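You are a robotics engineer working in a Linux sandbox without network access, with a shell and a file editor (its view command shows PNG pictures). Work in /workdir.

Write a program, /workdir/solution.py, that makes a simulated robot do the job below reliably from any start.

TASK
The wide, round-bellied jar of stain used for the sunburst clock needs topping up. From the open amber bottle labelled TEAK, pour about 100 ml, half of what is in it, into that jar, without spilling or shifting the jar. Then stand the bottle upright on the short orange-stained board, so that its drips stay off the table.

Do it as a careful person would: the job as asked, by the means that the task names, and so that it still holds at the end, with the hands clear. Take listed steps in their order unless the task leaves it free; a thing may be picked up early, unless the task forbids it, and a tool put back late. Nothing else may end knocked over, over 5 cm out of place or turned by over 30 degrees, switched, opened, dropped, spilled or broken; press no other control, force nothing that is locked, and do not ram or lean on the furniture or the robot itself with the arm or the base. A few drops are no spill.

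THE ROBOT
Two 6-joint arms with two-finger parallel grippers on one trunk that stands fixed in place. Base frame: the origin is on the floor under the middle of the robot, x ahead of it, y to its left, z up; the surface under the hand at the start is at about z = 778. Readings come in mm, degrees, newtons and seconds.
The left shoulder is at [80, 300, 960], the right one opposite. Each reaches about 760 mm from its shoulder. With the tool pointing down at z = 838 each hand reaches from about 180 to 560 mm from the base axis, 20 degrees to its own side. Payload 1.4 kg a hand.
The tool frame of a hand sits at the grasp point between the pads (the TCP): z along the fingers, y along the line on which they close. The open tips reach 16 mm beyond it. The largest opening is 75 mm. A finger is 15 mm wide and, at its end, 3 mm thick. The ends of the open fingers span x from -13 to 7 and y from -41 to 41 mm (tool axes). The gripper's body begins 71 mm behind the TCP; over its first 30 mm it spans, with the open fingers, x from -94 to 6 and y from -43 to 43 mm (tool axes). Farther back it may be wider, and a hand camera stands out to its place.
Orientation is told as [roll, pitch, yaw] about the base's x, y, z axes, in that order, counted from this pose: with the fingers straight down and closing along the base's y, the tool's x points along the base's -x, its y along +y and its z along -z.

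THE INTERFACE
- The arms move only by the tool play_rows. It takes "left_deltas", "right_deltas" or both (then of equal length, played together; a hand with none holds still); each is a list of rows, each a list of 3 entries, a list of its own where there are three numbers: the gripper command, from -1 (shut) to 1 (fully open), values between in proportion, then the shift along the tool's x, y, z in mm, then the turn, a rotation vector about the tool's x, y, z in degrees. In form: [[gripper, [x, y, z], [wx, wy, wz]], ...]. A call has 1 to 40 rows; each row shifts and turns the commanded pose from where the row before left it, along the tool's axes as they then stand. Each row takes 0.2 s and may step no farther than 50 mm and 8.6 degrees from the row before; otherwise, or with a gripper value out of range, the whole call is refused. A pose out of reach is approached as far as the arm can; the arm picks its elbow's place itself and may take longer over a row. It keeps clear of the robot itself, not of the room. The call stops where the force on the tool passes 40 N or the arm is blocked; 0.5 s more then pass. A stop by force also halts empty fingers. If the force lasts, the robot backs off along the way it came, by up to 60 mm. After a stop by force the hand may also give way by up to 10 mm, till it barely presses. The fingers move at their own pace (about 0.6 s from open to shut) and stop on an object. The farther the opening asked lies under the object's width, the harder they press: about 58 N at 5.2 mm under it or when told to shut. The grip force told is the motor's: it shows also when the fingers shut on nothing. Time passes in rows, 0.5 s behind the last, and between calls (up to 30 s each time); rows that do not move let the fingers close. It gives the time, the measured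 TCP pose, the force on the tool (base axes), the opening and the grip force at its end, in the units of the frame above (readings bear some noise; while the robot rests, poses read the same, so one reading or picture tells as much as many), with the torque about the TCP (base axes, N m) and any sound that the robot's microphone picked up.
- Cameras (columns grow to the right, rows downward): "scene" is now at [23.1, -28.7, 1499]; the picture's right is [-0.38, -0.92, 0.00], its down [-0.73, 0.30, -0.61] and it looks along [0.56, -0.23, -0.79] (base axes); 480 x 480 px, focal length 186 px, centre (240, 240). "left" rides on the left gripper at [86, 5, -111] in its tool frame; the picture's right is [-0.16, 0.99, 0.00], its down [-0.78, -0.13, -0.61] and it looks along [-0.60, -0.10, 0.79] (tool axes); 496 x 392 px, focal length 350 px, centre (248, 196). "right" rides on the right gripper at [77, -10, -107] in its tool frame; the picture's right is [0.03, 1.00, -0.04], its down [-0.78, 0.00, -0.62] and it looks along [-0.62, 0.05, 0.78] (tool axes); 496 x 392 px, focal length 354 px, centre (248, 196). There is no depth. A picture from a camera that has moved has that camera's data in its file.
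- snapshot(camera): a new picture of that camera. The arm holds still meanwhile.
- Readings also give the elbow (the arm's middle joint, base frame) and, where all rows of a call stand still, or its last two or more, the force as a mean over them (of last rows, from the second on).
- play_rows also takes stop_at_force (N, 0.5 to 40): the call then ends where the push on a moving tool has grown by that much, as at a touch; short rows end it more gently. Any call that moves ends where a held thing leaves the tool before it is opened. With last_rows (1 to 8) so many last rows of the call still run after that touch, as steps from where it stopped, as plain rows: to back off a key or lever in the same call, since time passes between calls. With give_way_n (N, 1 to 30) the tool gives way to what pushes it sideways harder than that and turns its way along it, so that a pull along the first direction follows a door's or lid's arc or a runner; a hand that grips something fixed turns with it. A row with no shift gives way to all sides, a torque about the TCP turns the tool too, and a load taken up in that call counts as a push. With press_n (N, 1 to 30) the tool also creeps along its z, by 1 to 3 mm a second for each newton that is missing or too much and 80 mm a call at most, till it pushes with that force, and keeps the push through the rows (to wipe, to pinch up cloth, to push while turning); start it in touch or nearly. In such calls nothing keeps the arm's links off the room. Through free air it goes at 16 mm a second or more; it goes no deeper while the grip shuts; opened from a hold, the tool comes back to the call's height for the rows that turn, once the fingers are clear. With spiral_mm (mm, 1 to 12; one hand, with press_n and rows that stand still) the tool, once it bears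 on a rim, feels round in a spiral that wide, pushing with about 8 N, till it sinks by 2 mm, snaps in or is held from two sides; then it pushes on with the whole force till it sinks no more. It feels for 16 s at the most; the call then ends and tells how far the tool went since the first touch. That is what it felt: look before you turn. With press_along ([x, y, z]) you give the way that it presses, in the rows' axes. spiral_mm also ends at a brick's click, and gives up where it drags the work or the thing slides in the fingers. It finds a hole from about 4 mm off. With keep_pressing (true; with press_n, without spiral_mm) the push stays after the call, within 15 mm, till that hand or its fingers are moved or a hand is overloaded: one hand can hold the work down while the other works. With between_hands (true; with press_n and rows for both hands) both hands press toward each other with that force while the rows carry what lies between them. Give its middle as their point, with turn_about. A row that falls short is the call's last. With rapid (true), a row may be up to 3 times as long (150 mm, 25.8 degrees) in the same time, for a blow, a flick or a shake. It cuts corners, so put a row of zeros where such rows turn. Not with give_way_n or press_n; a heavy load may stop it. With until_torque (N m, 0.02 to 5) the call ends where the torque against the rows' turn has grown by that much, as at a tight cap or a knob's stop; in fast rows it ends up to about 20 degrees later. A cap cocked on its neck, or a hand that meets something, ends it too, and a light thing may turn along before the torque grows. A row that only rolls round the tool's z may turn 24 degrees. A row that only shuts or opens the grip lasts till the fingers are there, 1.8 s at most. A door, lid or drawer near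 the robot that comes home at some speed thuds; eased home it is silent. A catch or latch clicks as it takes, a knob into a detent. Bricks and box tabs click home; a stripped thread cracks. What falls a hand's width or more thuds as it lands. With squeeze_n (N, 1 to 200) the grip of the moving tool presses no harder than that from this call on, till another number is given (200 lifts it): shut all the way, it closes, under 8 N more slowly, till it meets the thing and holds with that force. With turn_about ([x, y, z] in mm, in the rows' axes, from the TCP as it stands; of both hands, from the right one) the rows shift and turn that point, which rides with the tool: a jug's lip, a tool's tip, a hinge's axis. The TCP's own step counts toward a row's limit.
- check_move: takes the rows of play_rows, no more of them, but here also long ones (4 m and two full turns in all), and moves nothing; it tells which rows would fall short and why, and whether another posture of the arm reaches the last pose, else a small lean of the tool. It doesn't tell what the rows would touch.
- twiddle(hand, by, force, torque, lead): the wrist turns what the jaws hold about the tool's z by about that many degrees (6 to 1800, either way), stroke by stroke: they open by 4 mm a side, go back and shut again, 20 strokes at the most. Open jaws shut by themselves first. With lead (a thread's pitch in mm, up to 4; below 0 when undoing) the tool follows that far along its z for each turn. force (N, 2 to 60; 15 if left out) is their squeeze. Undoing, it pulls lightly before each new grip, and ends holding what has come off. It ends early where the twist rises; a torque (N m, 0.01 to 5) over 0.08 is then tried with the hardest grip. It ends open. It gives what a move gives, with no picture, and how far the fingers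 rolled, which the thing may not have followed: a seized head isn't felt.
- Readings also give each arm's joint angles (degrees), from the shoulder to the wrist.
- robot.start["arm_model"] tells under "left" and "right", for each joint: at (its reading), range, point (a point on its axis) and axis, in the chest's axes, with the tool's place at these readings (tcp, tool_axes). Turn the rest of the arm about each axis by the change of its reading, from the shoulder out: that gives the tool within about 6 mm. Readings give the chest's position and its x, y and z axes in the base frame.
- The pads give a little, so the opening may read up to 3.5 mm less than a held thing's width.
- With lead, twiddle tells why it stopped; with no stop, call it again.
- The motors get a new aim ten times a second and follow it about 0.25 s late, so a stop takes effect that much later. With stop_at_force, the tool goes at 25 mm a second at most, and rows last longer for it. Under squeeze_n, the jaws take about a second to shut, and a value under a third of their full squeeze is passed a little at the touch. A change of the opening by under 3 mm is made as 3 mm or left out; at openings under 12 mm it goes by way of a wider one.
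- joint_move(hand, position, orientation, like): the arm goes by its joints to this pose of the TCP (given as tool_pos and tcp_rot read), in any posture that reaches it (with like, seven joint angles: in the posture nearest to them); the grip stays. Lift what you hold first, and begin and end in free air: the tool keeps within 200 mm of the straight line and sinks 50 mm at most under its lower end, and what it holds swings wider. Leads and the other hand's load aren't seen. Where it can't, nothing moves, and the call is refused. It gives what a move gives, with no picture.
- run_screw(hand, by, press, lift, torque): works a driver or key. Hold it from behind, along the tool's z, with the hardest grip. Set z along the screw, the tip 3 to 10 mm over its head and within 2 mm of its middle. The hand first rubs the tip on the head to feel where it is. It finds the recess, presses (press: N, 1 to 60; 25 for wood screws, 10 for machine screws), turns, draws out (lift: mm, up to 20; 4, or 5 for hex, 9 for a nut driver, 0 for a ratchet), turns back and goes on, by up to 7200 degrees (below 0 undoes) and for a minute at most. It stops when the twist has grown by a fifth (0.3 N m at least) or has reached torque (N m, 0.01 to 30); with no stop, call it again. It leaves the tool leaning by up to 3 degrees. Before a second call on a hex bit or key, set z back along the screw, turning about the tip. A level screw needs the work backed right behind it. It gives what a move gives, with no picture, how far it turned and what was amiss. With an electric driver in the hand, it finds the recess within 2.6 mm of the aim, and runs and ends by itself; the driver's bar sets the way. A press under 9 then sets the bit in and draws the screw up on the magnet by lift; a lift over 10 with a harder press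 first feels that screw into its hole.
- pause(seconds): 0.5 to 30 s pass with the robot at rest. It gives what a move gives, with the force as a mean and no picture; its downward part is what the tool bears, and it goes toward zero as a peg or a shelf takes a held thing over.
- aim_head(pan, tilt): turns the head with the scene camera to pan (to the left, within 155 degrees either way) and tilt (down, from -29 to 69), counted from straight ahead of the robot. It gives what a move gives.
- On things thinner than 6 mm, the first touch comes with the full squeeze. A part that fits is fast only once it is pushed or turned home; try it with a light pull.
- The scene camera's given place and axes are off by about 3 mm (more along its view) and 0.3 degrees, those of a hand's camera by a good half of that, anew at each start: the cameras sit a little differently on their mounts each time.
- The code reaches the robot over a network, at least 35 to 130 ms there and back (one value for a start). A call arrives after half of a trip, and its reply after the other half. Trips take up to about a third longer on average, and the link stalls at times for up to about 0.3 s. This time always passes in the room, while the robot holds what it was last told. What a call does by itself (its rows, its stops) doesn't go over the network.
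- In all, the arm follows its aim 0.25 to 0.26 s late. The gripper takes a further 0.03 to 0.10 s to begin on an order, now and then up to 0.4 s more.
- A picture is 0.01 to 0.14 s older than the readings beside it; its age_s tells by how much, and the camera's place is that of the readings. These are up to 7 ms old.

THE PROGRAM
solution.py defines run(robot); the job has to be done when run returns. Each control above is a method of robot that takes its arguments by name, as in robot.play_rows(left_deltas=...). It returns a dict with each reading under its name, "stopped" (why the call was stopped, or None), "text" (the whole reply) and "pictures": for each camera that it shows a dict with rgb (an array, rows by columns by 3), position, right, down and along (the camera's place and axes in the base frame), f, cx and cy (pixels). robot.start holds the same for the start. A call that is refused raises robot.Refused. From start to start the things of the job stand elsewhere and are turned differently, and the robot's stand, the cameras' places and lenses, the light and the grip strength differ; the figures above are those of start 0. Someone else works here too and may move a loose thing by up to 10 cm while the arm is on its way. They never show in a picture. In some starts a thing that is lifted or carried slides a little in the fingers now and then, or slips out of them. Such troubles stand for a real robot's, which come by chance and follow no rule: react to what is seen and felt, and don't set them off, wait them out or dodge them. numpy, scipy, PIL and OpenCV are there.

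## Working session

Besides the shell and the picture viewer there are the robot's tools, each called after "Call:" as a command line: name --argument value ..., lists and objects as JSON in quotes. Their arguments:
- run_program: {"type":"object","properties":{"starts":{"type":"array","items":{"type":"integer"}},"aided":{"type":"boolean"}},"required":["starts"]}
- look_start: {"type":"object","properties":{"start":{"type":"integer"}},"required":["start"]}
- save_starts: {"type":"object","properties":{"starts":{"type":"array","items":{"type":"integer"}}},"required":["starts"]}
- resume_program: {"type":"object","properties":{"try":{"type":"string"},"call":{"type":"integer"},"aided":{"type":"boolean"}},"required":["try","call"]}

Start 0 reads:
t: 0.0
left_tool_pos: [395.4, 299.9, 888.9]
left_tcp_rot: [0.3, 0.3, -0.6]
left_ft_force: [0.3, -0.1, 0.4]
left_ft_torque: [0.02, 0.0, 0.0]
left_width: 75.0
left_grip_force: 0.2
left_joint angles: [0.2, 26.5, 0.0, 92.8, 61.0, 90.3, -0.4]
left_elbow: [198.0, 299.0, 1196.1]
right_tool_pos: [396.8, -303.4, 884.3]
right_tcp_rot: [-0.5, 0.1, -0.1]
right_ft_force: [-0.3, -0.1, -0.6]
right_ft_torque: [0.0, 0.01, 0.0]
right_width: 75.0
right_grip_force: 0.0
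right_joint angles: [-0.3, 26.8, 0.0, 93.4, 59.9, 90.5, -0.3]
right_elbow: [198.8, -301.1, 1195.9]
chest position: [-0.1, 0.2, 960.2]
chest axes: [[1.0, 0.0, 0.0], [0.0, 1.0, 0.0], [0.0, 0.0, 1.0]]
head pan, tilt: [-22.5, 52.4]
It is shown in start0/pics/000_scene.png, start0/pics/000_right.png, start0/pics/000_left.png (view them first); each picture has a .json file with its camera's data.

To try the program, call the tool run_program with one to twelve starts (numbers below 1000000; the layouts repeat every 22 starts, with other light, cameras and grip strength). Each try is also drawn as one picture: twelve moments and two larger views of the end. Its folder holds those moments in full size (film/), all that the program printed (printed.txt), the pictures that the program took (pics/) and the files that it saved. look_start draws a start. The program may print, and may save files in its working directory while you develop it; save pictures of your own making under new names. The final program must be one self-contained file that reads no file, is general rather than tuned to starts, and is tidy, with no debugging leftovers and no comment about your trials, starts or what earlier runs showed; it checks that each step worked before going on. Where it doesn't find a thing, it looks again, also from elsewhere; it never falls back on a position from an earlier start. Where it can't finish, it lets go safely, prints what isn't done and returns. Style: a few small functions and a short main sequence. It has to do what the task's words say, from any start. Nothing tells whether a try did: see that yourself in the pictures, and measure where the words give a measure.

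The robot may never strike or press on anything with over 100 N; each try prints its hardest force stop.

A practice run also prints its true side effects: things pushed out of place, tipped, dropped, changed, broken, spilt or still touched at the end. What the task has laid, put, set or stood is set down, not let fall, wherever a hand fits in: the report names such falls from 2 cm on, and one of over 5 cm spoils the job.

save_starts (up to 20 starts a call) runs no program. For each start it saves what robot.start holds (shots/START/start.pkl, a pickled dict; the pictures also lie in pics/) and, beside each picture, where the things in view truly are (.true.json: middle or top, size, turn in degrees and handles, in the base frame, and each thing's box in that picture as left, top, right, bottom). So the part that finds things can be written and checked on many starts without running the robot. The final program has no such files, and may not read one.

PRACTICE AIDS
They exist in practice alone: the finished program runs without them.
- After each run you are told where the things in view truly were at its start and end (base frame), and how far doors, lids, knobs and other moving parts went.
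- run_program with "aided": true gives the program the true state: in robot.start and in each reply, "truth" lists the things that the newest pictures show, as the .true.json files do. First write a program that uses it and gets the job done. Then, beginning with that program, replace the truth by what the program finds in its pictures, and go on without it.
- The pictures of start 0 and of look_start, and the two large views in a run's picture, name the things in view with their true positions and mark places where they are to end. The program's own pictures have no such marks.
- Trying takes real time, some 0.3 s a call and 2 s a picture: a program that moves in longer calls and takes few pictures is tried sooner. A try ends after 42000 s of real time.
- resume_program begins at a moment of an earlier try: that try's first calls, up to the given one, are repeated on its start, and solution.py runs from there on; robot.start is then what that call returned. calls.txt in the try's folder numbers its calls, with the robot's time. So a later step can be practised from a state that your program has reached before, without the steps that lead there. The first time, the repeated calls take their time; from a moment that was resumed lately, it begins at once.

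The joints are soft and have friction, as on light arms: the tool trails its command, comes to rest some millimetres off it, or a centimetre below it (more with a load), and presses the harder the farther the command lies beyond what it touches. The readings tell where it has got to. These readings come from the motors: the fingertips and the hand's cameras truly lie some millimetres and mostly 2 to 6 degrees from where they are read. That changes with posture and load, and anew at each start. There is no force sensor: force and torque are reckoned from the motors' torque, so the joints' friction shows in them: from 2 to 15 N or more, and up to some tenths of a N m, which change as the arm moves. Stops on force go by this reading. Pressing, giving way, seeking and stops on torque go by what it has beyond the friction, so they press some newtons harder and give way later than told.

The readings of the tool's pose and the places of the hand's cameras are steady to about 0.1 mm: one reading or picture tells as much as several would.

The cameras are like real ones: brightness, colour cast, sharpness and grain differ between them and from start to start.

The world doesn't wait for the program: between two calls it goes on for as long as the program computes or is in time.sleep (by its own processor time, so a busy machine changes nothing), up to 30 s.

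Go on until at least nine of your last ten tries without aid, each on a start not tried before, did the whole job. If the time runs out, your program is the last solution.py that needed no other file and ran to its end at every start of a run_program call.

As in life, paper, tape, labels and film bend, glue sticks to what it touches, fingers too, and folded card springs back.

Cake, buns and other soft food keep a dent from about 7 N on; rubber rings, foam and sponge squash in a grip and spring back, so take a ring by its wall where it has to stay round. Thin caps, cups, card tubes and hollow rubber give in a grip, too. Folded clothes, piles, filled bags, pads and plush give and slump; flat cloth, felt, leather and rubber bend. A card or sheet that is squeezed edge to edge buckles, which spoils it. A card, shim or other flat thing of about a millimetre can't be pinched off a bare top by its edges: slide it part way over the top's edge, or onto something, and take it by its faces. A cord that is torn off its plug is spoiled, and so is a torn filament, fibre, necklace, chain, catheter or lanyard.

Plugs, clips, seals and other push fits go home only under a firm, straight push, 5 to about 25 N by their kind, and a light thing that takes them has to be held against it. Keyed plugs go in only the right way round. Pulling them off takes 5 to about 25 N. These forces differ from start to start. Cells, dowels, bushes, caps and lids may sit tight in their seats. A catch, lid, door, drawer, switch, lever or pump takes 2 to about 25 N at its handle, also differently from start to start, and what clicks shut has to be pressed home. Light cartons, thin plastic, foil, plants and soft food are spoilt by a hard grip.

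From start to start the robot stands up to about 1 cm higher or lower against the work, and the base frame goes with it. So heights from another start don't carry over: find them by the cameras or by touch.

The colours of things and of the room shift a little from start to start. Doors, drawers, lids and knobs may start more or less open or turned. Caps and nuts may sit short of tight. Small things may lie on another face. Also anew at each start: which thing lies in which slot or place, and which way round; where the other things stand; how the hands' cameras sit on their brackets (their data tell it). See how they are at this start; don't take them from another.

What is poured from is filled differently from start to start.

```bash
cd /workdir && ls -laR . | head -50 && cat start0/pics/*.json; nproc; free -g; python3 -V; pip list 2>/dev/null
```

```text
.:
total 16
drwxr-xr-x  4 agent agent 4096 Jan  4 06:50 .
drwxr-xr-x 22 root  root  4096 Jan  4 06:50 ..
drwxr-xr-x  2 agent agent 4096 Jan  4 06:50 pics
drwxr-xr-x  3 agent agent 4096 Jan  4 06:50 start0

./pics:
total 8
drwxr-xr-x 2 agent agent 4096 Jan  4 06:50 .
drwxr-xr-x 4 agent agent 4096 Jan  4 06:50 ..

./start0:
total 12
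drwxr-xr-x 3 agent agent 4096 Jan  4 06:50 .
drwxr-xr-x 4 agent agent 4096 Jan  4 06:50 ..
drwxr-xr-x 2 agent agent 4096 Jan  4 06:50 pics

./start0/pics:
total 904
drwxr-xr-x 2 agent agent   4096 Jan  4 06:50 .
drwxr-xr-x 3 agent agent   4096 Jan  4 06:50 ..
-rw-r--r-- 1 agent agent    197 Jan  1  1970 000_left.json
-rw-r--r-- 1 agent agent 285202 Jan  1  1970 000_left.png
-rw-r--r-- 1 agent agent    196 Jan  1  1970 000_right.json
-rw-r--r-- 1 agent agent 289052 Jan  1  1970 000_right.png
-rw-r--r-- 1 agent agent    195 Jan  1  1970 000_scene.json
-rw-r--r-- 1 agent agent 326717 Jan  1  1970 000_scene.png
{"position": [308.5, 305.1, 1000.9], "right": [0.1699, 0.9855, 0.0041], "down": [0.7837, -0.1376, 0.6057], "along": [0.5974, -0.0998, -0.7957], "f": 350.0, "cx": 248.0, "cy": 196.0, "age_s": 0.033}{"position": [319.0, -311.7, 992.1], "right": [-0.0292, 0.9992, 0.0264], "down": [0.7843, 0.0065, 0.6203], "along": [0.6197, 0.0388, -0.7839], "f": 354.3, "cx": 248.0, "cy": 196.0, "age_s": 0.039}{"position": [23.1, -28.7, 1499.0], "right": [-0.3831, -0.9237, 0.0], "down": [-0.7316, 0.3034, -0.6105], "along": [0.5639, -0.2339, -0.792], "f": 185.6, "cx": 240.0, "cy": 240.0, "age_s": 0.047}2
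               total        used        free      shared  buff/cache   available
Mem:               3           0           3           0           0           3
Swap:              0           0           0
Python 3.13.15
```

View /workdir/start0/pics/000_scene.png

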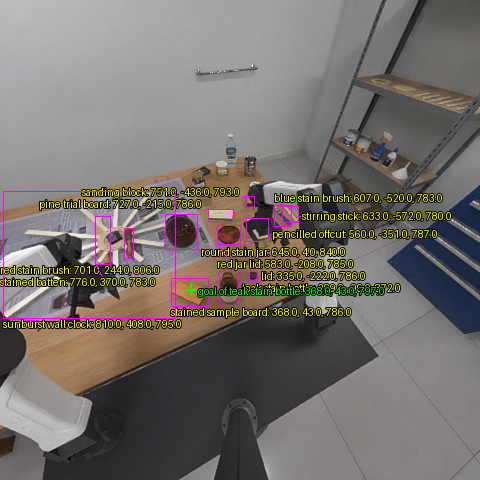

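View /workdir/start0/pics/000_right.png

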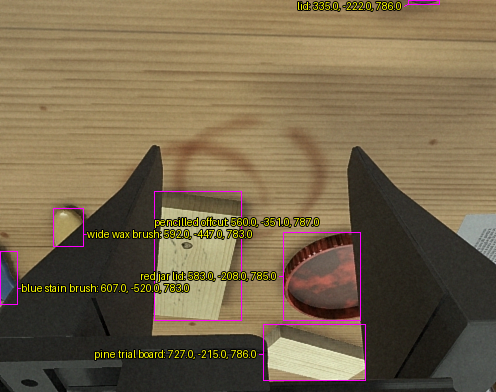

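View /workdir/start0/pics/000_left.png

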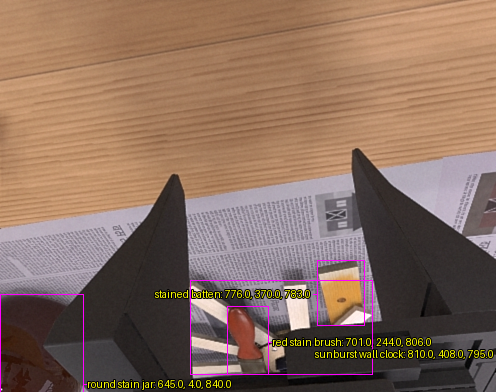

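Call:
save_starts --starts '[0,1,2,3,4,5,6,7,8,9,10,11]'

```text
shots/0: start.pkl, pics/000_scene.true.json, pics/000_right.true.json, pics/000_left.true.json
shots/1: start.pkl, pics/000_scene.true.json, pics/000_right.true.json, pics/000_left.true.json
shots/2: start.pkl, pics/000_scene.true.json, pics/000_right.true.json, pics/000_left.true.json
shots/3: start.pkl, pics/000_scene.true.json, pics/000_right.true.json, pics/000_left.true.json
shots/4: start.pkl, pics/000_scene.true.json, pics/000_right.true.json, pics/000_left.true.json
shots/5: start.pkl, pics/000_scene.true.json, pics/000_right.true.json, pics/000_left.true.json
shots/6: start.pkl, pics/000_scene.true.json, pics/000_right.true.json, pics/000_left.true.json
shots/7: start.pkl, pics/000_scene.true.json, pics/000_right.true.json, pics/000_left.true.json
shots/8: start.pkl, pics/000_scene.true.json, pics/000_right.true.json, pics/000_left.true.json
shots/9: start.pkl, pics/000_scene.true.json, pics/000_right.true.json, pics/000_left.true.json
shots/10: start.pkl, pics/000_scene.true.json, pics/000_right.true.json, pics/000_left.true.json
shots/11: start.pkl, pics/000_scene.true.json, pics/000_right.true.json, pics/000_left.true.json
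```

```bash
cd /workdir && ls -R . | head -60; python3 -c "import numpy, scipy, cv2, PIL; print(numpy.__version__, scipy.__version__, cv2.__version__, PIL.__version__)"; python3 -c "import torch" ; python3 -c "import matplotlib"; python3 -c "import sklearn"; which gcc g++ cc clang
```

```text
.:
pics
shots
start0

./pics:

./shots:
0
1
10
11
2
3
4
5
6
7
8
9

./shots/0:
pics
start.pkl

./shots/0/pics:
000_left.json
000_left.png
000_left.true.json
000_right.json
000_right.png
000_right.true.json
000_scene.json
000_scene.png
000_scene.true.json

./shots/1:
pics
start.pkl

./shots/1/pics:
000_left.json
000_left.png
000_left.true.json
000_right.json
000_right.png
000_right.true.json
000_scene.json
000_scene.png
000_scene.true.json

./shots/10:
pics
start.pkl

./shots/10/pics:
000_left.json
000_left.png
000_left.true.json
000_right.json
2.3.5 1.16.1 4.12.0 12.3.0Traceback (most recent call last):
  File "<string>", line 1, in <module>
    import torch
ModuleNotFoundError: No module named 'torch'
Traceback (most recent call last):
  File "<string>", line 1, in <module>
    import matplotlib
ModuleNotFoundError: No module named 'matplotlib'
Traceback (most recent call last):
  File "<string>", line 1, in <module>
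    import sklearn
ModuleNotFoundError: No module named 'sklearn'
which: no gcc in (/usr/local/sbin:/usr/local/bin:/usr/sbin:/usr/bin:/sbin:/bin)
which: no g++ in (/usr/local/sbin:/usr/local/bin:/usr/sbin:/usr/bin:/sbin:/bin)
which: no cc in (/usr/local/sbin:/usr/local/bin:/usr/sbin:/usr/bin:/sbin:/bin)
which: no clang in (/usr/local/sbin:/usr/local/bin:/usr/sbin:/usr/bin:/sbin:/bin)
```

```bash
cd /workdir && cat shots/0/pics/000_scene.true.json; echo; python3 -c "
import pickle
d=pickle.load(open('shots/0/start.pkl','rb'))
for k,v in d.items():
    if k!='pictures': print(k,':',v)
for k,v in d['pictures'].items(): print(k,{a:(b if a!='rgb' else (b.shape,b.dtype)) for a,b in v.items()})
"
```

```text
{"time_s": 0.0, "things": [{"name": "teak stain bottle", "centre": [289.0, -99.0, 872.0], "size": [66.0, 66.0, 188.0], "yaw": 15.0, "tilt": 0, "foot_top_z": [778.0, 966.0], "box": [219, 271, 238, 305]}, {"name": "round stain jar", "centre": [645.0, 4.0, 840.0], "size": [138.0, 138.0, 122.0], "yaw": -89.0, "tilt": 0, "foot_top_z": [778.0, 901.0], "box": [165, 214, 197, 249]}, {"name": "stained sample board", "centre": [368.0, 43.0, 786.0], "size": [130.0, 65.0, 16.0], "yaw": 44.0, "tilt": 0, "foot_top_z": [778.0, 794.0], "box": [171, 278, 208, 306]}, {"name": "lid", "centre": [335.0, -222.0, 786.0], "size": [36.0, 36.0, 16.0], "yaw": -132.0, "tilt": 0, "foot_top_z": [778.0, 794.0], "box": [249, 271, 257, 280]}, {"name": "pencilled offcut", "centre": [560.0, -351.0, 787.0], "size": [140.0, 70.0, 18.0], "yaw": -8.0, "tilt": 0, "foot_top_z": [778.0, 796.0], "box": [246, 218, 268, 241]}, {"name": "red jar lid", "centre": [583.0, -208.0, 785.0], "size": [114.0, 113.0, 14.0], "yaw": -43.0, "tilt": 180, "foot_top_z": [778.0, 792.0], "box": [217, 225, 240, 244]}, {"name": "wide wax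 brush", "centre": [592.0, -447.0, 783.0], "size": [178.0, 42.0, 10.0], "yaw": -5.0, "tilt": 0, "foot_top_z": [778.0, 789.0]}, {"name": "blue stain brush", "centre": [607.0, -520.0, 783.0], "size": [178.0, 29.0, 10.0], "yaw": 3.0, "tilt": 0, "foot_top_z": [778.0, 789.0], "box": [274, 205, 291, 226]}, {"name": "red stain brush", "centre": [701.0, 244.0, 806.0], "size": [178.0, 34.0, 10.0], "yaw": 0.0, "tilt": 4, "foot_top_z": [796.0, 815.0], "box": [124, 228, 133, 258]}, {"name": "pine trial board", "centre": [727.0, -215.0, 786.0], "size": [130.0, 65.0, 16.0], "yaw": -116.0, "tilt": 0, "foot_top_z": [778.0, 794.0], "box": [208, 209, 233, 221]}, {"name": "stirring stick", "centre": [633.0, -572.0, 780.0], "size": [200.0, 16.0, 4.0], "yaw": 1.0, "tilt": 0, "foot_top_z": [778.0, 782.0], "box": [282, 206, 298, 222]}, {"name": "sanding block", "centre": [751.0, -436.0, 793.0], "size": [110.0, 62.0, 30.0], "yaw": -106.0, "tilt": 0, "foot_top_z": [778.0, 808.0], "box": [246, 196, 254, 207]}, {"name": "stained batten", "centre": [776.0, 370.0, 783.0], "size": [77.0, 386.0, 9.0], "yaw": -89.0, "tilt": 0, "foot_top_z": [779.0, 788.0], "box": [95, 216, 110, 264]}, {"name": "sunburst wall clock", "centre": [810.0, 408.0, 795.0], "size": [762.0, 656.0, 33.0], "yaw": -89.0, "tilt": 0, "foot_top_z": [777.0, 813.0], "box": [3, 191, 175, 318]}]}
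stopped : None
text : t: 0.0
left_tool_pos: [395.4, 299.9, 888.9]
left_tcp_rot: [0.3, 0.3, -0.6]
left_ft_force: [0.3, -0.1, 0.4]
left_ft_torque: [0.02, 0.0, 0.0]
left_width: 75.0
left_grip_force: 0.2
left_joint angles: [0.2, 26.5, 0.0, 92.8, 61.0, 90.3, -0.4]
left_elbow: [198.0, 299.0, 1196.1]
right_tool_pos: [396.8, -303.4, 884.3]
right_tcp_rot: [-0.5, 0.1, -0.1]
right_ft_force: [-0.3, -0.1, -0.6]
right_ft_torque: [0.0, 0.01, 0.0]
right_width: 75.0
right_grip_force: 0.0
right_joint angles: [-0.3, 26.8, 0.0, 93.4, 59.9, 90.5, -0.3]
right_elbow: [198.8, -301.1, 1195.9]
chest position: [-0.1, 0.2, 960.2]
chest axes: [[1.0, 0.0, 0.0], [0.0, 1.0, 0.0], [0.0, 0.0, 1.0]]
head pan, tilt: [-22.5, 52.4]
t : 0.0
left_tool_pos : [395.4, 299.9, 888.9]
left_tcp_rot : [0.3, 0.3, -0.6]
left_ft_force : [0.3, -0.1, 0.4]
left_ft_torque : [0.02, 0.0, 0.0]
left_width : 75.0
left_grip_force : 0.2
left_joint angles : [0.2, 26.5, 0.0, 92.8, 61.0, 90.3, -0.4]
left_elbow : [198.0, 299.0, 1196.1]
right_tool_pos : [396.8, -303.4, 884.3]
right_tcp_rot : [-0.5, 0.1, -0.1]
right_ft_force : [-0.3, -0.1, -0.6]
right_ft_torque : [0.0, 0.01, 0.0]
right_width : 75.0
right_grip_force : 0.0
right_joint angles : [-0.3, 26.8, 0.0, 93.4, 59.9, 90.5, -0.3]
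right_elbow : [198.8, -301.1, 1195.9]
chest position : [-0.1, 0.2, 960.2]
chest axes : [[1.0, 0.0, 0.0], [0.0, 1.0, 0.0], [0.0, 0.0, 1.0]]
head pan, tilt : [-22.5, 52.4]
arm_model : {'left': {'at': [0.23, 26.46, 0.0, 92.83, 61.04, 90.28, -0.37], 'range': [[-148.0, 173.0], [-88.0, 118.0], [0.0, 0.0], [2.0, 175.0], [-88.0, 88.0], [2.0, 178.0], [-118.0, 118.0]], 'point': [[60.0, 300.0, -40.9], [80.0, 299.9, 0.0], [80.0, 299.9, 0.0], [197.6, 299.4, 236.3], [440.7, 298.5, 168.8], [479.8, 298.3, 94.6], [440.1, 298.7, 59.5]], 'axis': [[0.0, 0.0, -1.0], [0.0039, 1.0, 0.0], [0.0, 0.0, 0.0], [0.0039, 1.0, 0.0], [0.0039, 1.0, 0.0], [1.0, -0.0039, -0.0057], [0.0057, -0.005, 1.0]], 'slides': [False, False, False, False, False, False, False], 'tcp': [395.3, 299.8, -71.2], 'tool_axes': [[-0.9999, 0.0104, 0.0057], [0.0104, 0.9999, 0.0049], [-0.0057, 0.005, -1.0]]}, 'right': {'at': [-0.31, 26.75, 0.0, 93.39, 59.91, 90.47, -0.26], 'range': [[-148.0, 173.0], [-88.0, 118.0], [0.0, 0.0], [2.0, 175.0], [-88.0, 88.0], [2.0, 178.0], [-118.0, 118.0]], 'point': [[60.0, -300.0, -40.9], [80.0, -300.1, 0.0], [80.0, -300.1, 0.0], [198.8, -300.7, 235.7], [440.8, -302.1, 164.6], [480.3, -302.3, 90.6], [440.7, -302.4, 55.3]], 'axis': [[0.0, 0.0, 1.0], [0.0055, 1.0, 0.0], [0.0, 0.0, 0.0], [0.0055, 1.0, 0.0], [0.0055, 1.0, 0.0], [-1.0, 0.0055, 0.0009], [-0.001, -0.0082, -1.0]], 'slides': [False, False, False, False, False, False, False], 'tcp': [396.6, -303.4, -75.6], 'tool_axes': [[-1.0, 0.0009, 0.0009], [0.0009, 1.0, -0.0082], [-0.001, -0.0082, -1.0]]}}
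scene {'position': array([  23.1,  -28.7, 1499. ]), 'right': array([-0.3831, -0.9237,  0.    ]), 'down': array([-0.7316,  0.3034, -0.6105]), 'along': array([ 0.5639, -0.2339, -0.792 ]), 'f': 185.6, 'cx': 240.0, 'cy': 240.0, 'age_s': 0.047, 'rgb': ((480, 480, 3), dtype('uint8'))}
right {'position': array([ 319. , -311.7,  992.1]), 'right': array([-0.0292,  0.9992,  0.0264]), 'down': array([0.7843, 0.0065, 0.6203]), 'along': array([ 0.6197,  0.0388, -0.7839]), 'f': 354.3, 'cx': 248.0, 'cy': 196.0, 'age_s': 0.039, 'rgb': ((392, 496, 3), dtype('uint8'))}
left {'position': array([ 308.5,  305.1, 1000.9]), 'right': array([0.1699, 0.9855, 0.0041]), 'down': array([ 0.7837, -0.1376,  0.6057]), 'along': array([ 0.5974, -0.0998, -0.7957]), 'f': 350.0, 'cx': 248.0, 'cy': 196.0, 'age_s': 0.033, 'rgb': ((392, 496, 3), dtype('uint8'))}
```

```bash
cd /workdir && mkdir -p v && python3 -c "
from PIL import Image
for g in range(2):
    W=Image.new('RGB',(480*3,480*2))
    for i in range(6):
        W.paste(Image.open(f'shots/{g*6+i}/pics/000_scene.png'),((i%3)*480,(i//3)*480))
    W.save(f'v/m{g}.png')
Image.open('shots/0/pics/000_scene.png').crop((120,160,320,330)).resize((1200,1020),Image.BICUBIC).save('v/c0.png')
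"
```

```text
(no output)
```

View /workdir/v/m0.png

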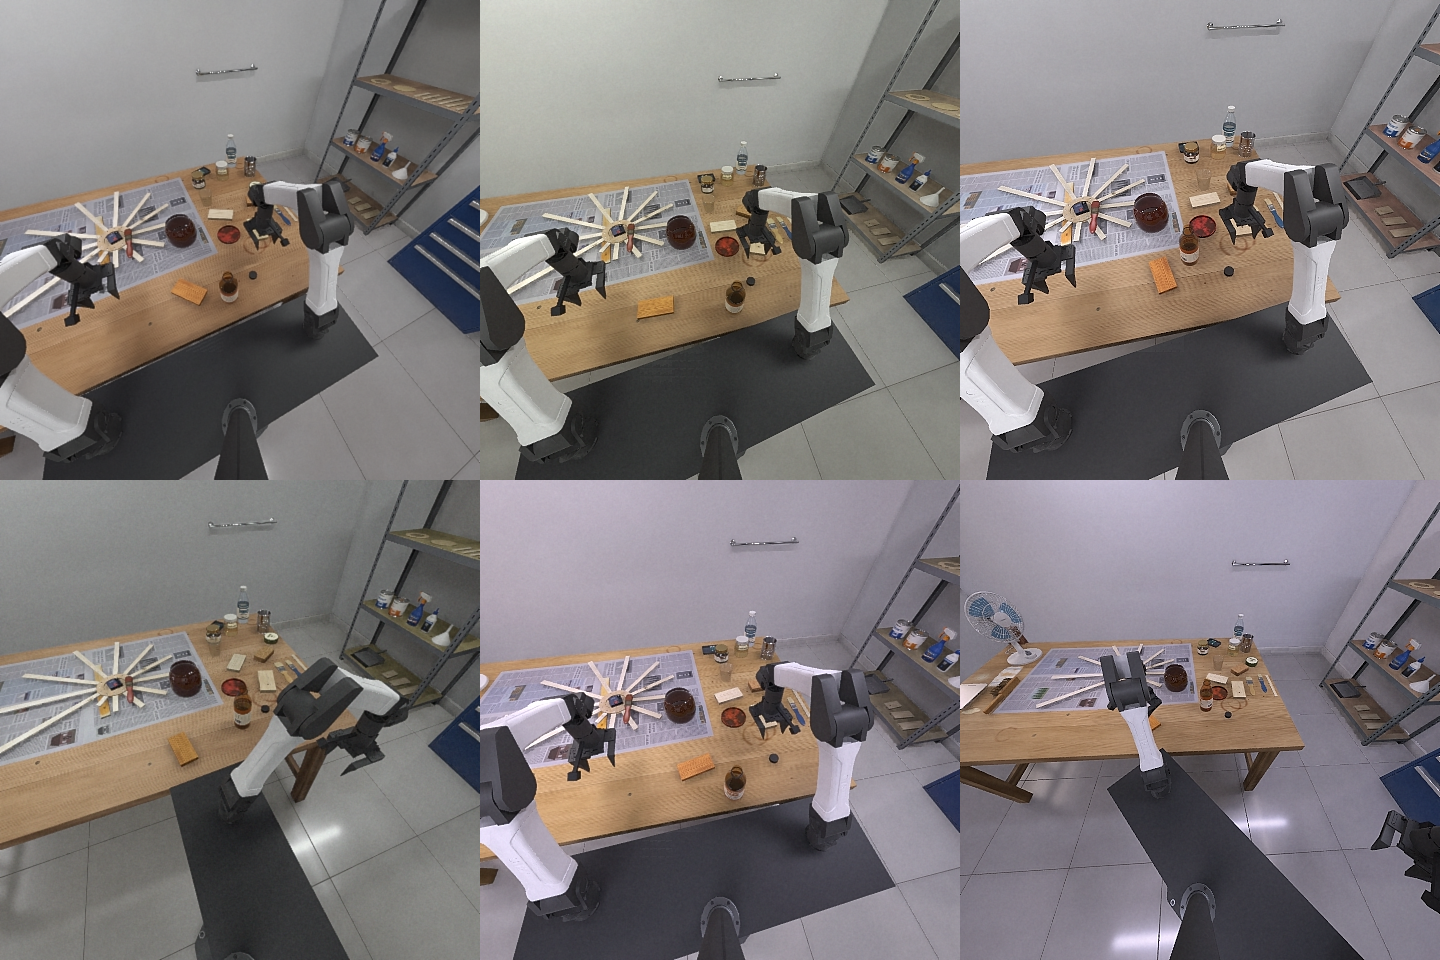

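View /workdir/v/c0.png

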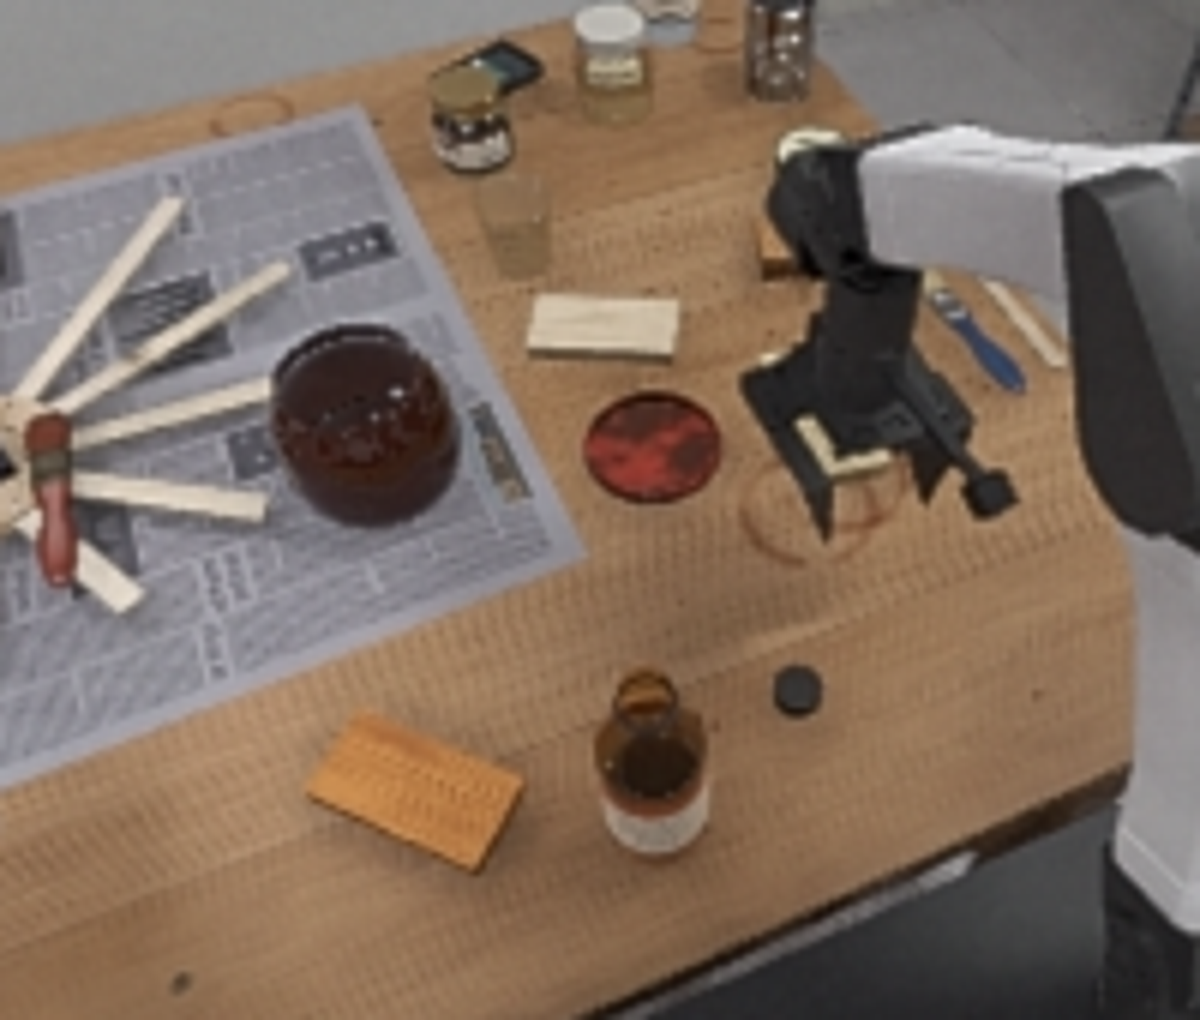

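Call:
save_starts --starts '[12,13,14,15,16,17,18,19,20,21,22,23,24,25,26,27]'

```text
shots/12: start.pkl, pics/000_scene.true.json, pics/000_right.true.json, pics/000_left.true.json
shots/13: start.pkl, pics/000_scene.true.json, pics/000_right.true.json, pics/000_left.true.json
shots/14: start.pkl, pics/000_scene.true.json, pics/000_right.true.json, pics/000_left.true.json
shots/15: start.pkl, pics/000_scene.true.json, pics/000_right.true.json, pics/000_left.true.json
shots/16: start.pkl, pics/000_scene.true.json, pics/000_right.true.json, pics/000_left.true.json
shots/17: start.pkl, pics/000_scene.true.json, pics/000_right.true.json, pics/000_left.true.json
shots/18: start.pkl, pics/000_scene.true.json, pics/000_right.true.json, pics/000_left.true.json
shots/19: start.pkl, pics/000_scene.true.json, pics/000_right.true.json, pics/000_left.true.json
shots/20: start.pkl, pics/000_scene.true.json, pics/000_right.true.json, pics/000_left.true.json
shots/21: start.pkl, pics/000_scene.true.json, pics/000_right.true.json, pics/000_left.true.json
shots/22: start.pkl, pics/000_scene.true.json, pics/000_right.true.json, pics/000_left.true.json
shots/23: start.pkl, pics/000_scene.true.json, pics/000_right.true.json, pics/000_left.true.json
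shots/24: start.pkl, pics/000_scene.true.json, pics/000_right.true.json, pics/000_left.true.json
shots/25: start.pkl, pics/000_scene.true.json, pics/000_right.true.json, pics/000_left.true.json
shots/26: start.pkl, pics/000_scene.true.json, pics/000_right.true.json, pics/000_left.true.json
shots/27: start.pkl, pics/000_scene.true.json, pics/000_right.true.json, pics/000_left.true.json
```

```bash
cd /workdir && cat > tab.py <<'E'
import pickle, json, glob, os, numpy as np
for s in sorted(int(x) for x in os.listdir('shots')):
    d=pickle.load(open(f'shots/{s}/start.pkl','rb'))
    T={}
    for c in ['left','right','scene']:
        f=f'shots/{s}/pics/000_{c}.true.json'
        if os.path.exists(f):
            for t in json.load(open(f))['things']: T[t['name']]=t
    def g(n):
        t=T.get(n)
        return 'None' if t is None else f"{[int(v) for v in t['centre']]} {[int(v) for v in t['size']]} y{t['yaw']:.0f}"
    print(s,'B',g('teak stain bottle'),'J',g('round stain jar'),'S',g('stained sample board'))
    print('     L',d['left_tool_pos'],d['left_tcp_rot'],'R',d['right_tool_pos'],d['right_tcp_rot'],d['head pan, tilt'],d['pictures']['scene']['f'],d['pictures']['scene']['position'], d['chest position'])
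E
python3 tab.py; python3 -c "
from PIL import Image
for g in range(1,4):
    W=Image.new('RGB',(480*3,480*2))
    for i in range(6):
        W.paste(Image.open(f'shots/{g*6+i}/pics/000_scene.png'),((i%3)*480,(i//3)*480))
    W.save(f'v/m{g}.png')
"
```

```text
0 B [289, -99, 872] [66, 66, 188] y15 J [645, 4, 840] [138, 138, 122] y-89 S [368, 43, 786] [130, 65, 16] y44
     L [395.4, 299.9, 888.9] [0.3, 0.3, -0.6] R [396.8, -303.4, 884.3] [-0.5, 0.1, -0.1] [-22.5, 52.4] 185.6 [  23.1  -28.7 1499. ] [-0.1, 0.2, 960.2]
1 B [264, -159, 870] [66, 66, 188] y25 J [644, -40, 837] [138, 138, 122] y-94 S [351, 119, 784] [130, 65, 16] y-98
     L [398.8, 299.7, 885.8] [-0.3, -0.5, -0.2] R [397.4, -302.6, 884.4] [-0.3, -0.1, 0.1] [-18.0, 50.4] 191.3 [  26.8  -23.8 1501.6] [-0.2, 0.1, 959.9]
2 B [435, -110, 873] [66, 66, 188] y85 J [653, -11, 841] [138, 138, 122] y-97 S [398, 2, 787] [130, 65, 16] y6
     L [397.7, 299.7, 885.4] [0.4, -0.2, -0.6] R [399.3, -299.1, 884.4] [-0.4, -0.5, 0.7] [-17.3, 54.7] 219.3 [  23.1  -21.5 1496. ] [-0.1, -0.0, 960.0]
3 B [239, 627, 881] [66, 66, 188] y177 J [95, 910, 848] [138, 138, 122] y-3 S [-8, 599, 795] [130, 65, 16] y-82
     L [399.8, 301.1, 885.8] [0.4, -0.7, -0.3] R [397.7, -302.6, 884.5] [-0.4, -0.2, 0.2] [66.6, 48.8] 238.4 [ -15.    71.7 1503.7] [0.0, -0.1, 960.0]
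4 B [254, -116, 870] [66, 66, 188] y-119 J [655, 24, 837] [138, 138, 122] y-92 S [379, -1, 784] [130, 65, 16] y-79
     L [397.5, 300.8, 885.9] [0.3, -0.2, -0.3] R [398.5, -299.4, 884.6] [-0.4, -0.3, 0.5] [-13.2, 51.5] 204.1 [  27.6  -17.3 1500.1] [-0.1, 0.0, 960.2]
5 B [500, 513, 880] [66, 66, 188] y-129 J [498, 761, 847] [138, 138, 122] y-41 S [220, 649, 794] [130, 65, 16] y90
     L [188.1, 627.9, 882.1] [0.4, 0.5, 0.2] R [396.1, -299.8, 884.3] [-0.4, 0.1, 0.5] [46.1, 50.6] 178.9 [   6.9   55.1 1501.3] [0.1, 0.0, 959.9]
6 B [32, -716, 879] [66, 66, 188] y16 J [139, -892, 846] [138, 138, 122] y-78 S [256, -649, 793] [130, 65, 16] y92
     L [397.1, 298.2, 885.0] [-0.4, -0.1, -0.5] R [393.8, -299.7, 884.6] [0.5, 0.7, 0.2] [-79.9, 35.7] 232.6 [ -30.6  -86.3 1522.7] [0.1, 0.1, 960.0]
7 B [436, -139, 870] [66, 66, 188] y104 J [714, 14, 837] [138, 138, 122] y-92 S [417, 88, 784] [130, 65, 16] y-83
     L [397.5, 303.1, 885.2] [0.0, -0.2, 0.1] R [397.9, -300.1, 884.1] [0.7, -0.2, 0.0] [-3.0, 57.0] 232.3 [  23.8   -3.6 1493.1] [0.1, -0.0, 960.0]
8 B [463, -83, 872] [66, 66, 188] y-39 J [662, 60, 839] [138, 138, 122] y-83 S [399, 84, 786] [130, 65, 16] y169
     L [395.6, 301.0, 885.0] [-0.4, 0.3, 0.1] R [397.8, -300.8, 884.4] [0.5, -0.2, 0.0] [-17.7, 52.0] 182.8 [  25.6  -22.8 1499.5] [-0.0, 0.0, 960.0]
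9 B [480, -217, 882] [66, 66, 188] y107 J [673, 56, 850] [138, 138, 122] y-87 S [337, 64, 796] [130, 65, 16] y-108
     L [397.7, 299.8, 885.7] [0.4, -0.1, -0.5] R [307.2, -301.1, 884.8] [0.2, -0.5, -0.1] [3.2, 48.0] 202.3 [  32.7    4.4 1504.8] [0.1, -0.0, 960.0]
10 B [371, -21, 869] [66, 66, 188] y-18 J [667, 76, 836] [138, 138, 122] y-84 S [321, 135, 783] [130, 65, 16] y119
     L [397.5, 301.4, 885.4] [-0.3, -0.2, 0.0] R [396.8, -299.1, 884.2] [0.4, 0.0, 0.2] [13.0, 54.1] 218.7 [  25.2   16.4 1496.8] [-0.0, 0.1, 960.1]
11 B [339, -126, 882] [66, 66, 188] y130 J [701, -31, 849] [138, 138, 122] y-95 S [417, 3, 796] [130, 65, 16] y164
     L [397.9, 299.6, 885.2] [0.5, -0.2, -0.6] R [397.5, -299.6, 884.2] [-0.4, -0.1, 0.6] [-18.0, 47.9] 192.2 [  29.   -24.5 1505. ] [-0.1, 0.1, 960.0]
12 B [503, -156, 867] [66, 66, 188] y91 J [699, -32, 835] [138, 138, 122] y83 S [411, 80, 781] [130, 65, 16] y58
     L [398.0, 300.3, 885.6] [-0.4, -0.4, 0.0] R [395.7, -301.7, 884.1] [0.1, 0.3, 0.0] [-7.6, 47.3] 249.2 [  32.7  -10.4 1505.7] [0.1, 0.2, 959.9]
13 B [522, -182, 865] [66, 66, 188] y71 J [712, 42, 832] [138, 138, 122] y-92 S [355, 90, 779] [130, 65, 16] y-139
     L [396.9, 296.7, 885.5] [-0.4, -0.1, -0.6] R [396.0, -301.6, 884.3] [0.0, 0.2, 0.0] [-17.2, 61.1] 181.4 [  16.4  -19.3 1488.2] [0.0, 0.0, 960.1]
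14 B [344, -222, 867] [66, 66, 188] y-178 J [678, -19, 835] [138, 138, 122] y-93 S [314, 79, 781] [130, 65, 16] y-12
     L [398.0, 300.0, 884.9] [0.5, -0.3, -0.6] R [395.9, -302.2, 884.1] [-0.3, 0.3, 0.0] [-18.9, 59.0] 183.6 [  18.1  -22.  1490.7] [0.0, -0.0, 960.1]
15 B [385, -61, 872] [66, 66, 188] y-107 J [723, -57, 840] [138, 138, 122] y-7 S [382, 72, 786] [130, 65, 16] y-9
     L [397.4, 301.4, 885.6] [0.5, -0.1, -0.2] R [398.1, -300.3, 884.2] [0.6, -0.2, 0.4] [-17.2, 51.0] 202.7 [  26.7  -22.6 1500.8] [0.1, 0.1, 959.9]
16 B [426, -132, 868] [66, 66, 188] y104 J [705, 35, 836] [138, 138, 122] y-88 S [376, 142, 782] [130, 65, 16] y-177
     L [398.3, 300.3, 884.9] [-0.5, -0.4, 0.0] R [396.0, -297.5, 883.9] [0.4, 0.2, 0.5] [-5.4, 54.2] 216.9 [  26.6   -6.9 1496.6] [-0.2, -0.0, 960.1]
17 B [511, -180, 866] [66, 66, 188] y67 J [695, 82, 833] [138, 138, 122] y-87 S [351, 109, 780] [130, 65, 16] y116
     L [399.5, 297.0, 884.8] [-0.4, -0.6, -0.6] R [397.1, -297.2, 884.5] [0.4, -0.1, 0.5] [-1.0, 58.8] 208.6 [ 2.210e+01 -1.200e+00  1.491e+03] [0.0, 0.0, 960.1]
18 B [460, -181, 880] [66, 66, 188] y62 J [595, 5, 847] [138, 138, 122] y-90 S [385, -65, 794] [130, 65, 16] y-65
     L [397.3, 299.1, 884.7] [0.3, -0.1, -0.7] R [397.6, -300.4, 883.5] [0.6, -0.2, 0.0] [-12.1, 55.7] 185.5 [  23.8  -15.  1494.8] [-0.2, 0.0, 960.0]
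19 B [424, -189, 871] [66, 66, 188] y-99 J [697, -43, 839] [138, 138, 122] y-94 S [454, -84, 785] [130, 65, 16] y9
     L [398.0, 300.7, 885.7] [-0.4, -0.3, 0.0] R [396.6, -301.1, 884.6] [0.3, 0.0, 0.0] [-16.7, 54.5] 213.4 [  23.5  -20.8 1496.2] [0.1, 0.0, 960.0]
20 B [408, -103, 874] [66, 66, 188] y155 J [645, 49, 841] [138, 138, 122] y-93 S [374, 99, 788] [130, 65, 16] y-69
     L [398.1, 300.7, 885.5] [-0.4, -0.4, 0.1] R [394.3, -299.8, 884.4] [-0.4, 0.7, 0.6] [2.1, 52.6] 217.0 [  28.4    2.8 1498.6] [0.3, -0.0, 960.1]
21 B [462, -163, 868] [66, 66, 188] y-157 J [729, 9, 835] [138, 138, 122] y-89 S [408, 39, 782] [130, 65, 16] y49
     L [397.8, 303.1, 885.3] [0.3, -0.2, 0.1] R [395.9, -303.5, 884.3] [-0.4, 0.1, -0.1] [3.0, 45.0] 216.3 [  35.2    4.3 1509. ] [-0.1, -0.1, 960.1]
22 B [289, -99, 872] [66, 66, 188] y15 J [645, 4, 840] [138, 138, 122] y-89 S [368, 43, 786] [130, 65, 16] y44
     L [393.8, 300.9, 889.6] [-0.3, 0.6, -0.1] R [396.5, -303.5, 884.5] [-0.5, 0.1, -0.1] [1.2, 51.1] 209.3 [3.0000e+01 1.5000e+00 1.5007e+03] [0.0, 0.1, 960.0]
23 B [264, -159, 870] [66, 66, 188] y25 J [644, -40, 837] [138, 138, 122] y-94 S [351, 119, 784] [130, 65, 16] y-98
     L [399.4, 300.7, 885.8] [-0.3, -0.6, -0.1] R [397.4, -302.7, 884.4] [-0.3, -0.2, 0.1] [-2.3, 58.4] 222.6 [  22.5   -2.7 1491.5] [0.0, 0.1, 960.0]
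24 B [435, -110, 873] [66, 66, 188] y85 J [653, -11, 841] [138, 138, 122] y-97 S [398, 2, 787] [130, 65, 16] y6
     L [397.6, 297.7, 885.2] [-0.4, -0.2, -0.5] R [399.2, -303.6, 884.4] [-0.4, -0.5, -0.1] [9.6, 61.8] 183.1 [  17.7   10.7 1487.5] [-0.1, -0.0, 959.9]
25 B [239, 627, 881] [66, 66, 188] y177 J [95, 910, 848] [138, 138, 122] y-3 S [-8, 599, 795] [130, 65, 16] y-82
     L [399.1, 300.2, 884.9] [0.3, -0.5, -0.5] R [397.8, -300.4, 884.4] [0.4, -0.2, 0.1] [70.5, 51.0] 228.3 [ -20.6   71.7 1500.8] [0.1, 0.1, 960.1]
26 B [254, -116, 870] [66, 66, 188] y-119 J [655, 24, 837] [138, 138, 122] y-92 S [379, -1, 784] [130, 65, 16] y-79
     L [397.3, 298.0, 885.8] [-0.3, -0.1, -0.5] R [398.4, -299.7, 884.3] [-0.4, -0.3, 0.5] [4.1, 54.2] 195.7 [  26.7    5.1 1496.6] [-0.0, 0.0, 959.9]
27 B [500, 513, 880] [66, 66, 188] y-129 J [498, 761, 847] [138, 138, 122] y-41 S [220, 649, 794] [130, 65, 16] y90
     L [188.1, 627.8, 882.8] [0.4, 0.5, 0.2] R [396.0, -300.4, 884.3] [0.3, 0.1, 0.0] [46.5, 43.0] 221.4 [  11.1   60.1 1511.9] [-0.1, -0.0, 960.0]
```

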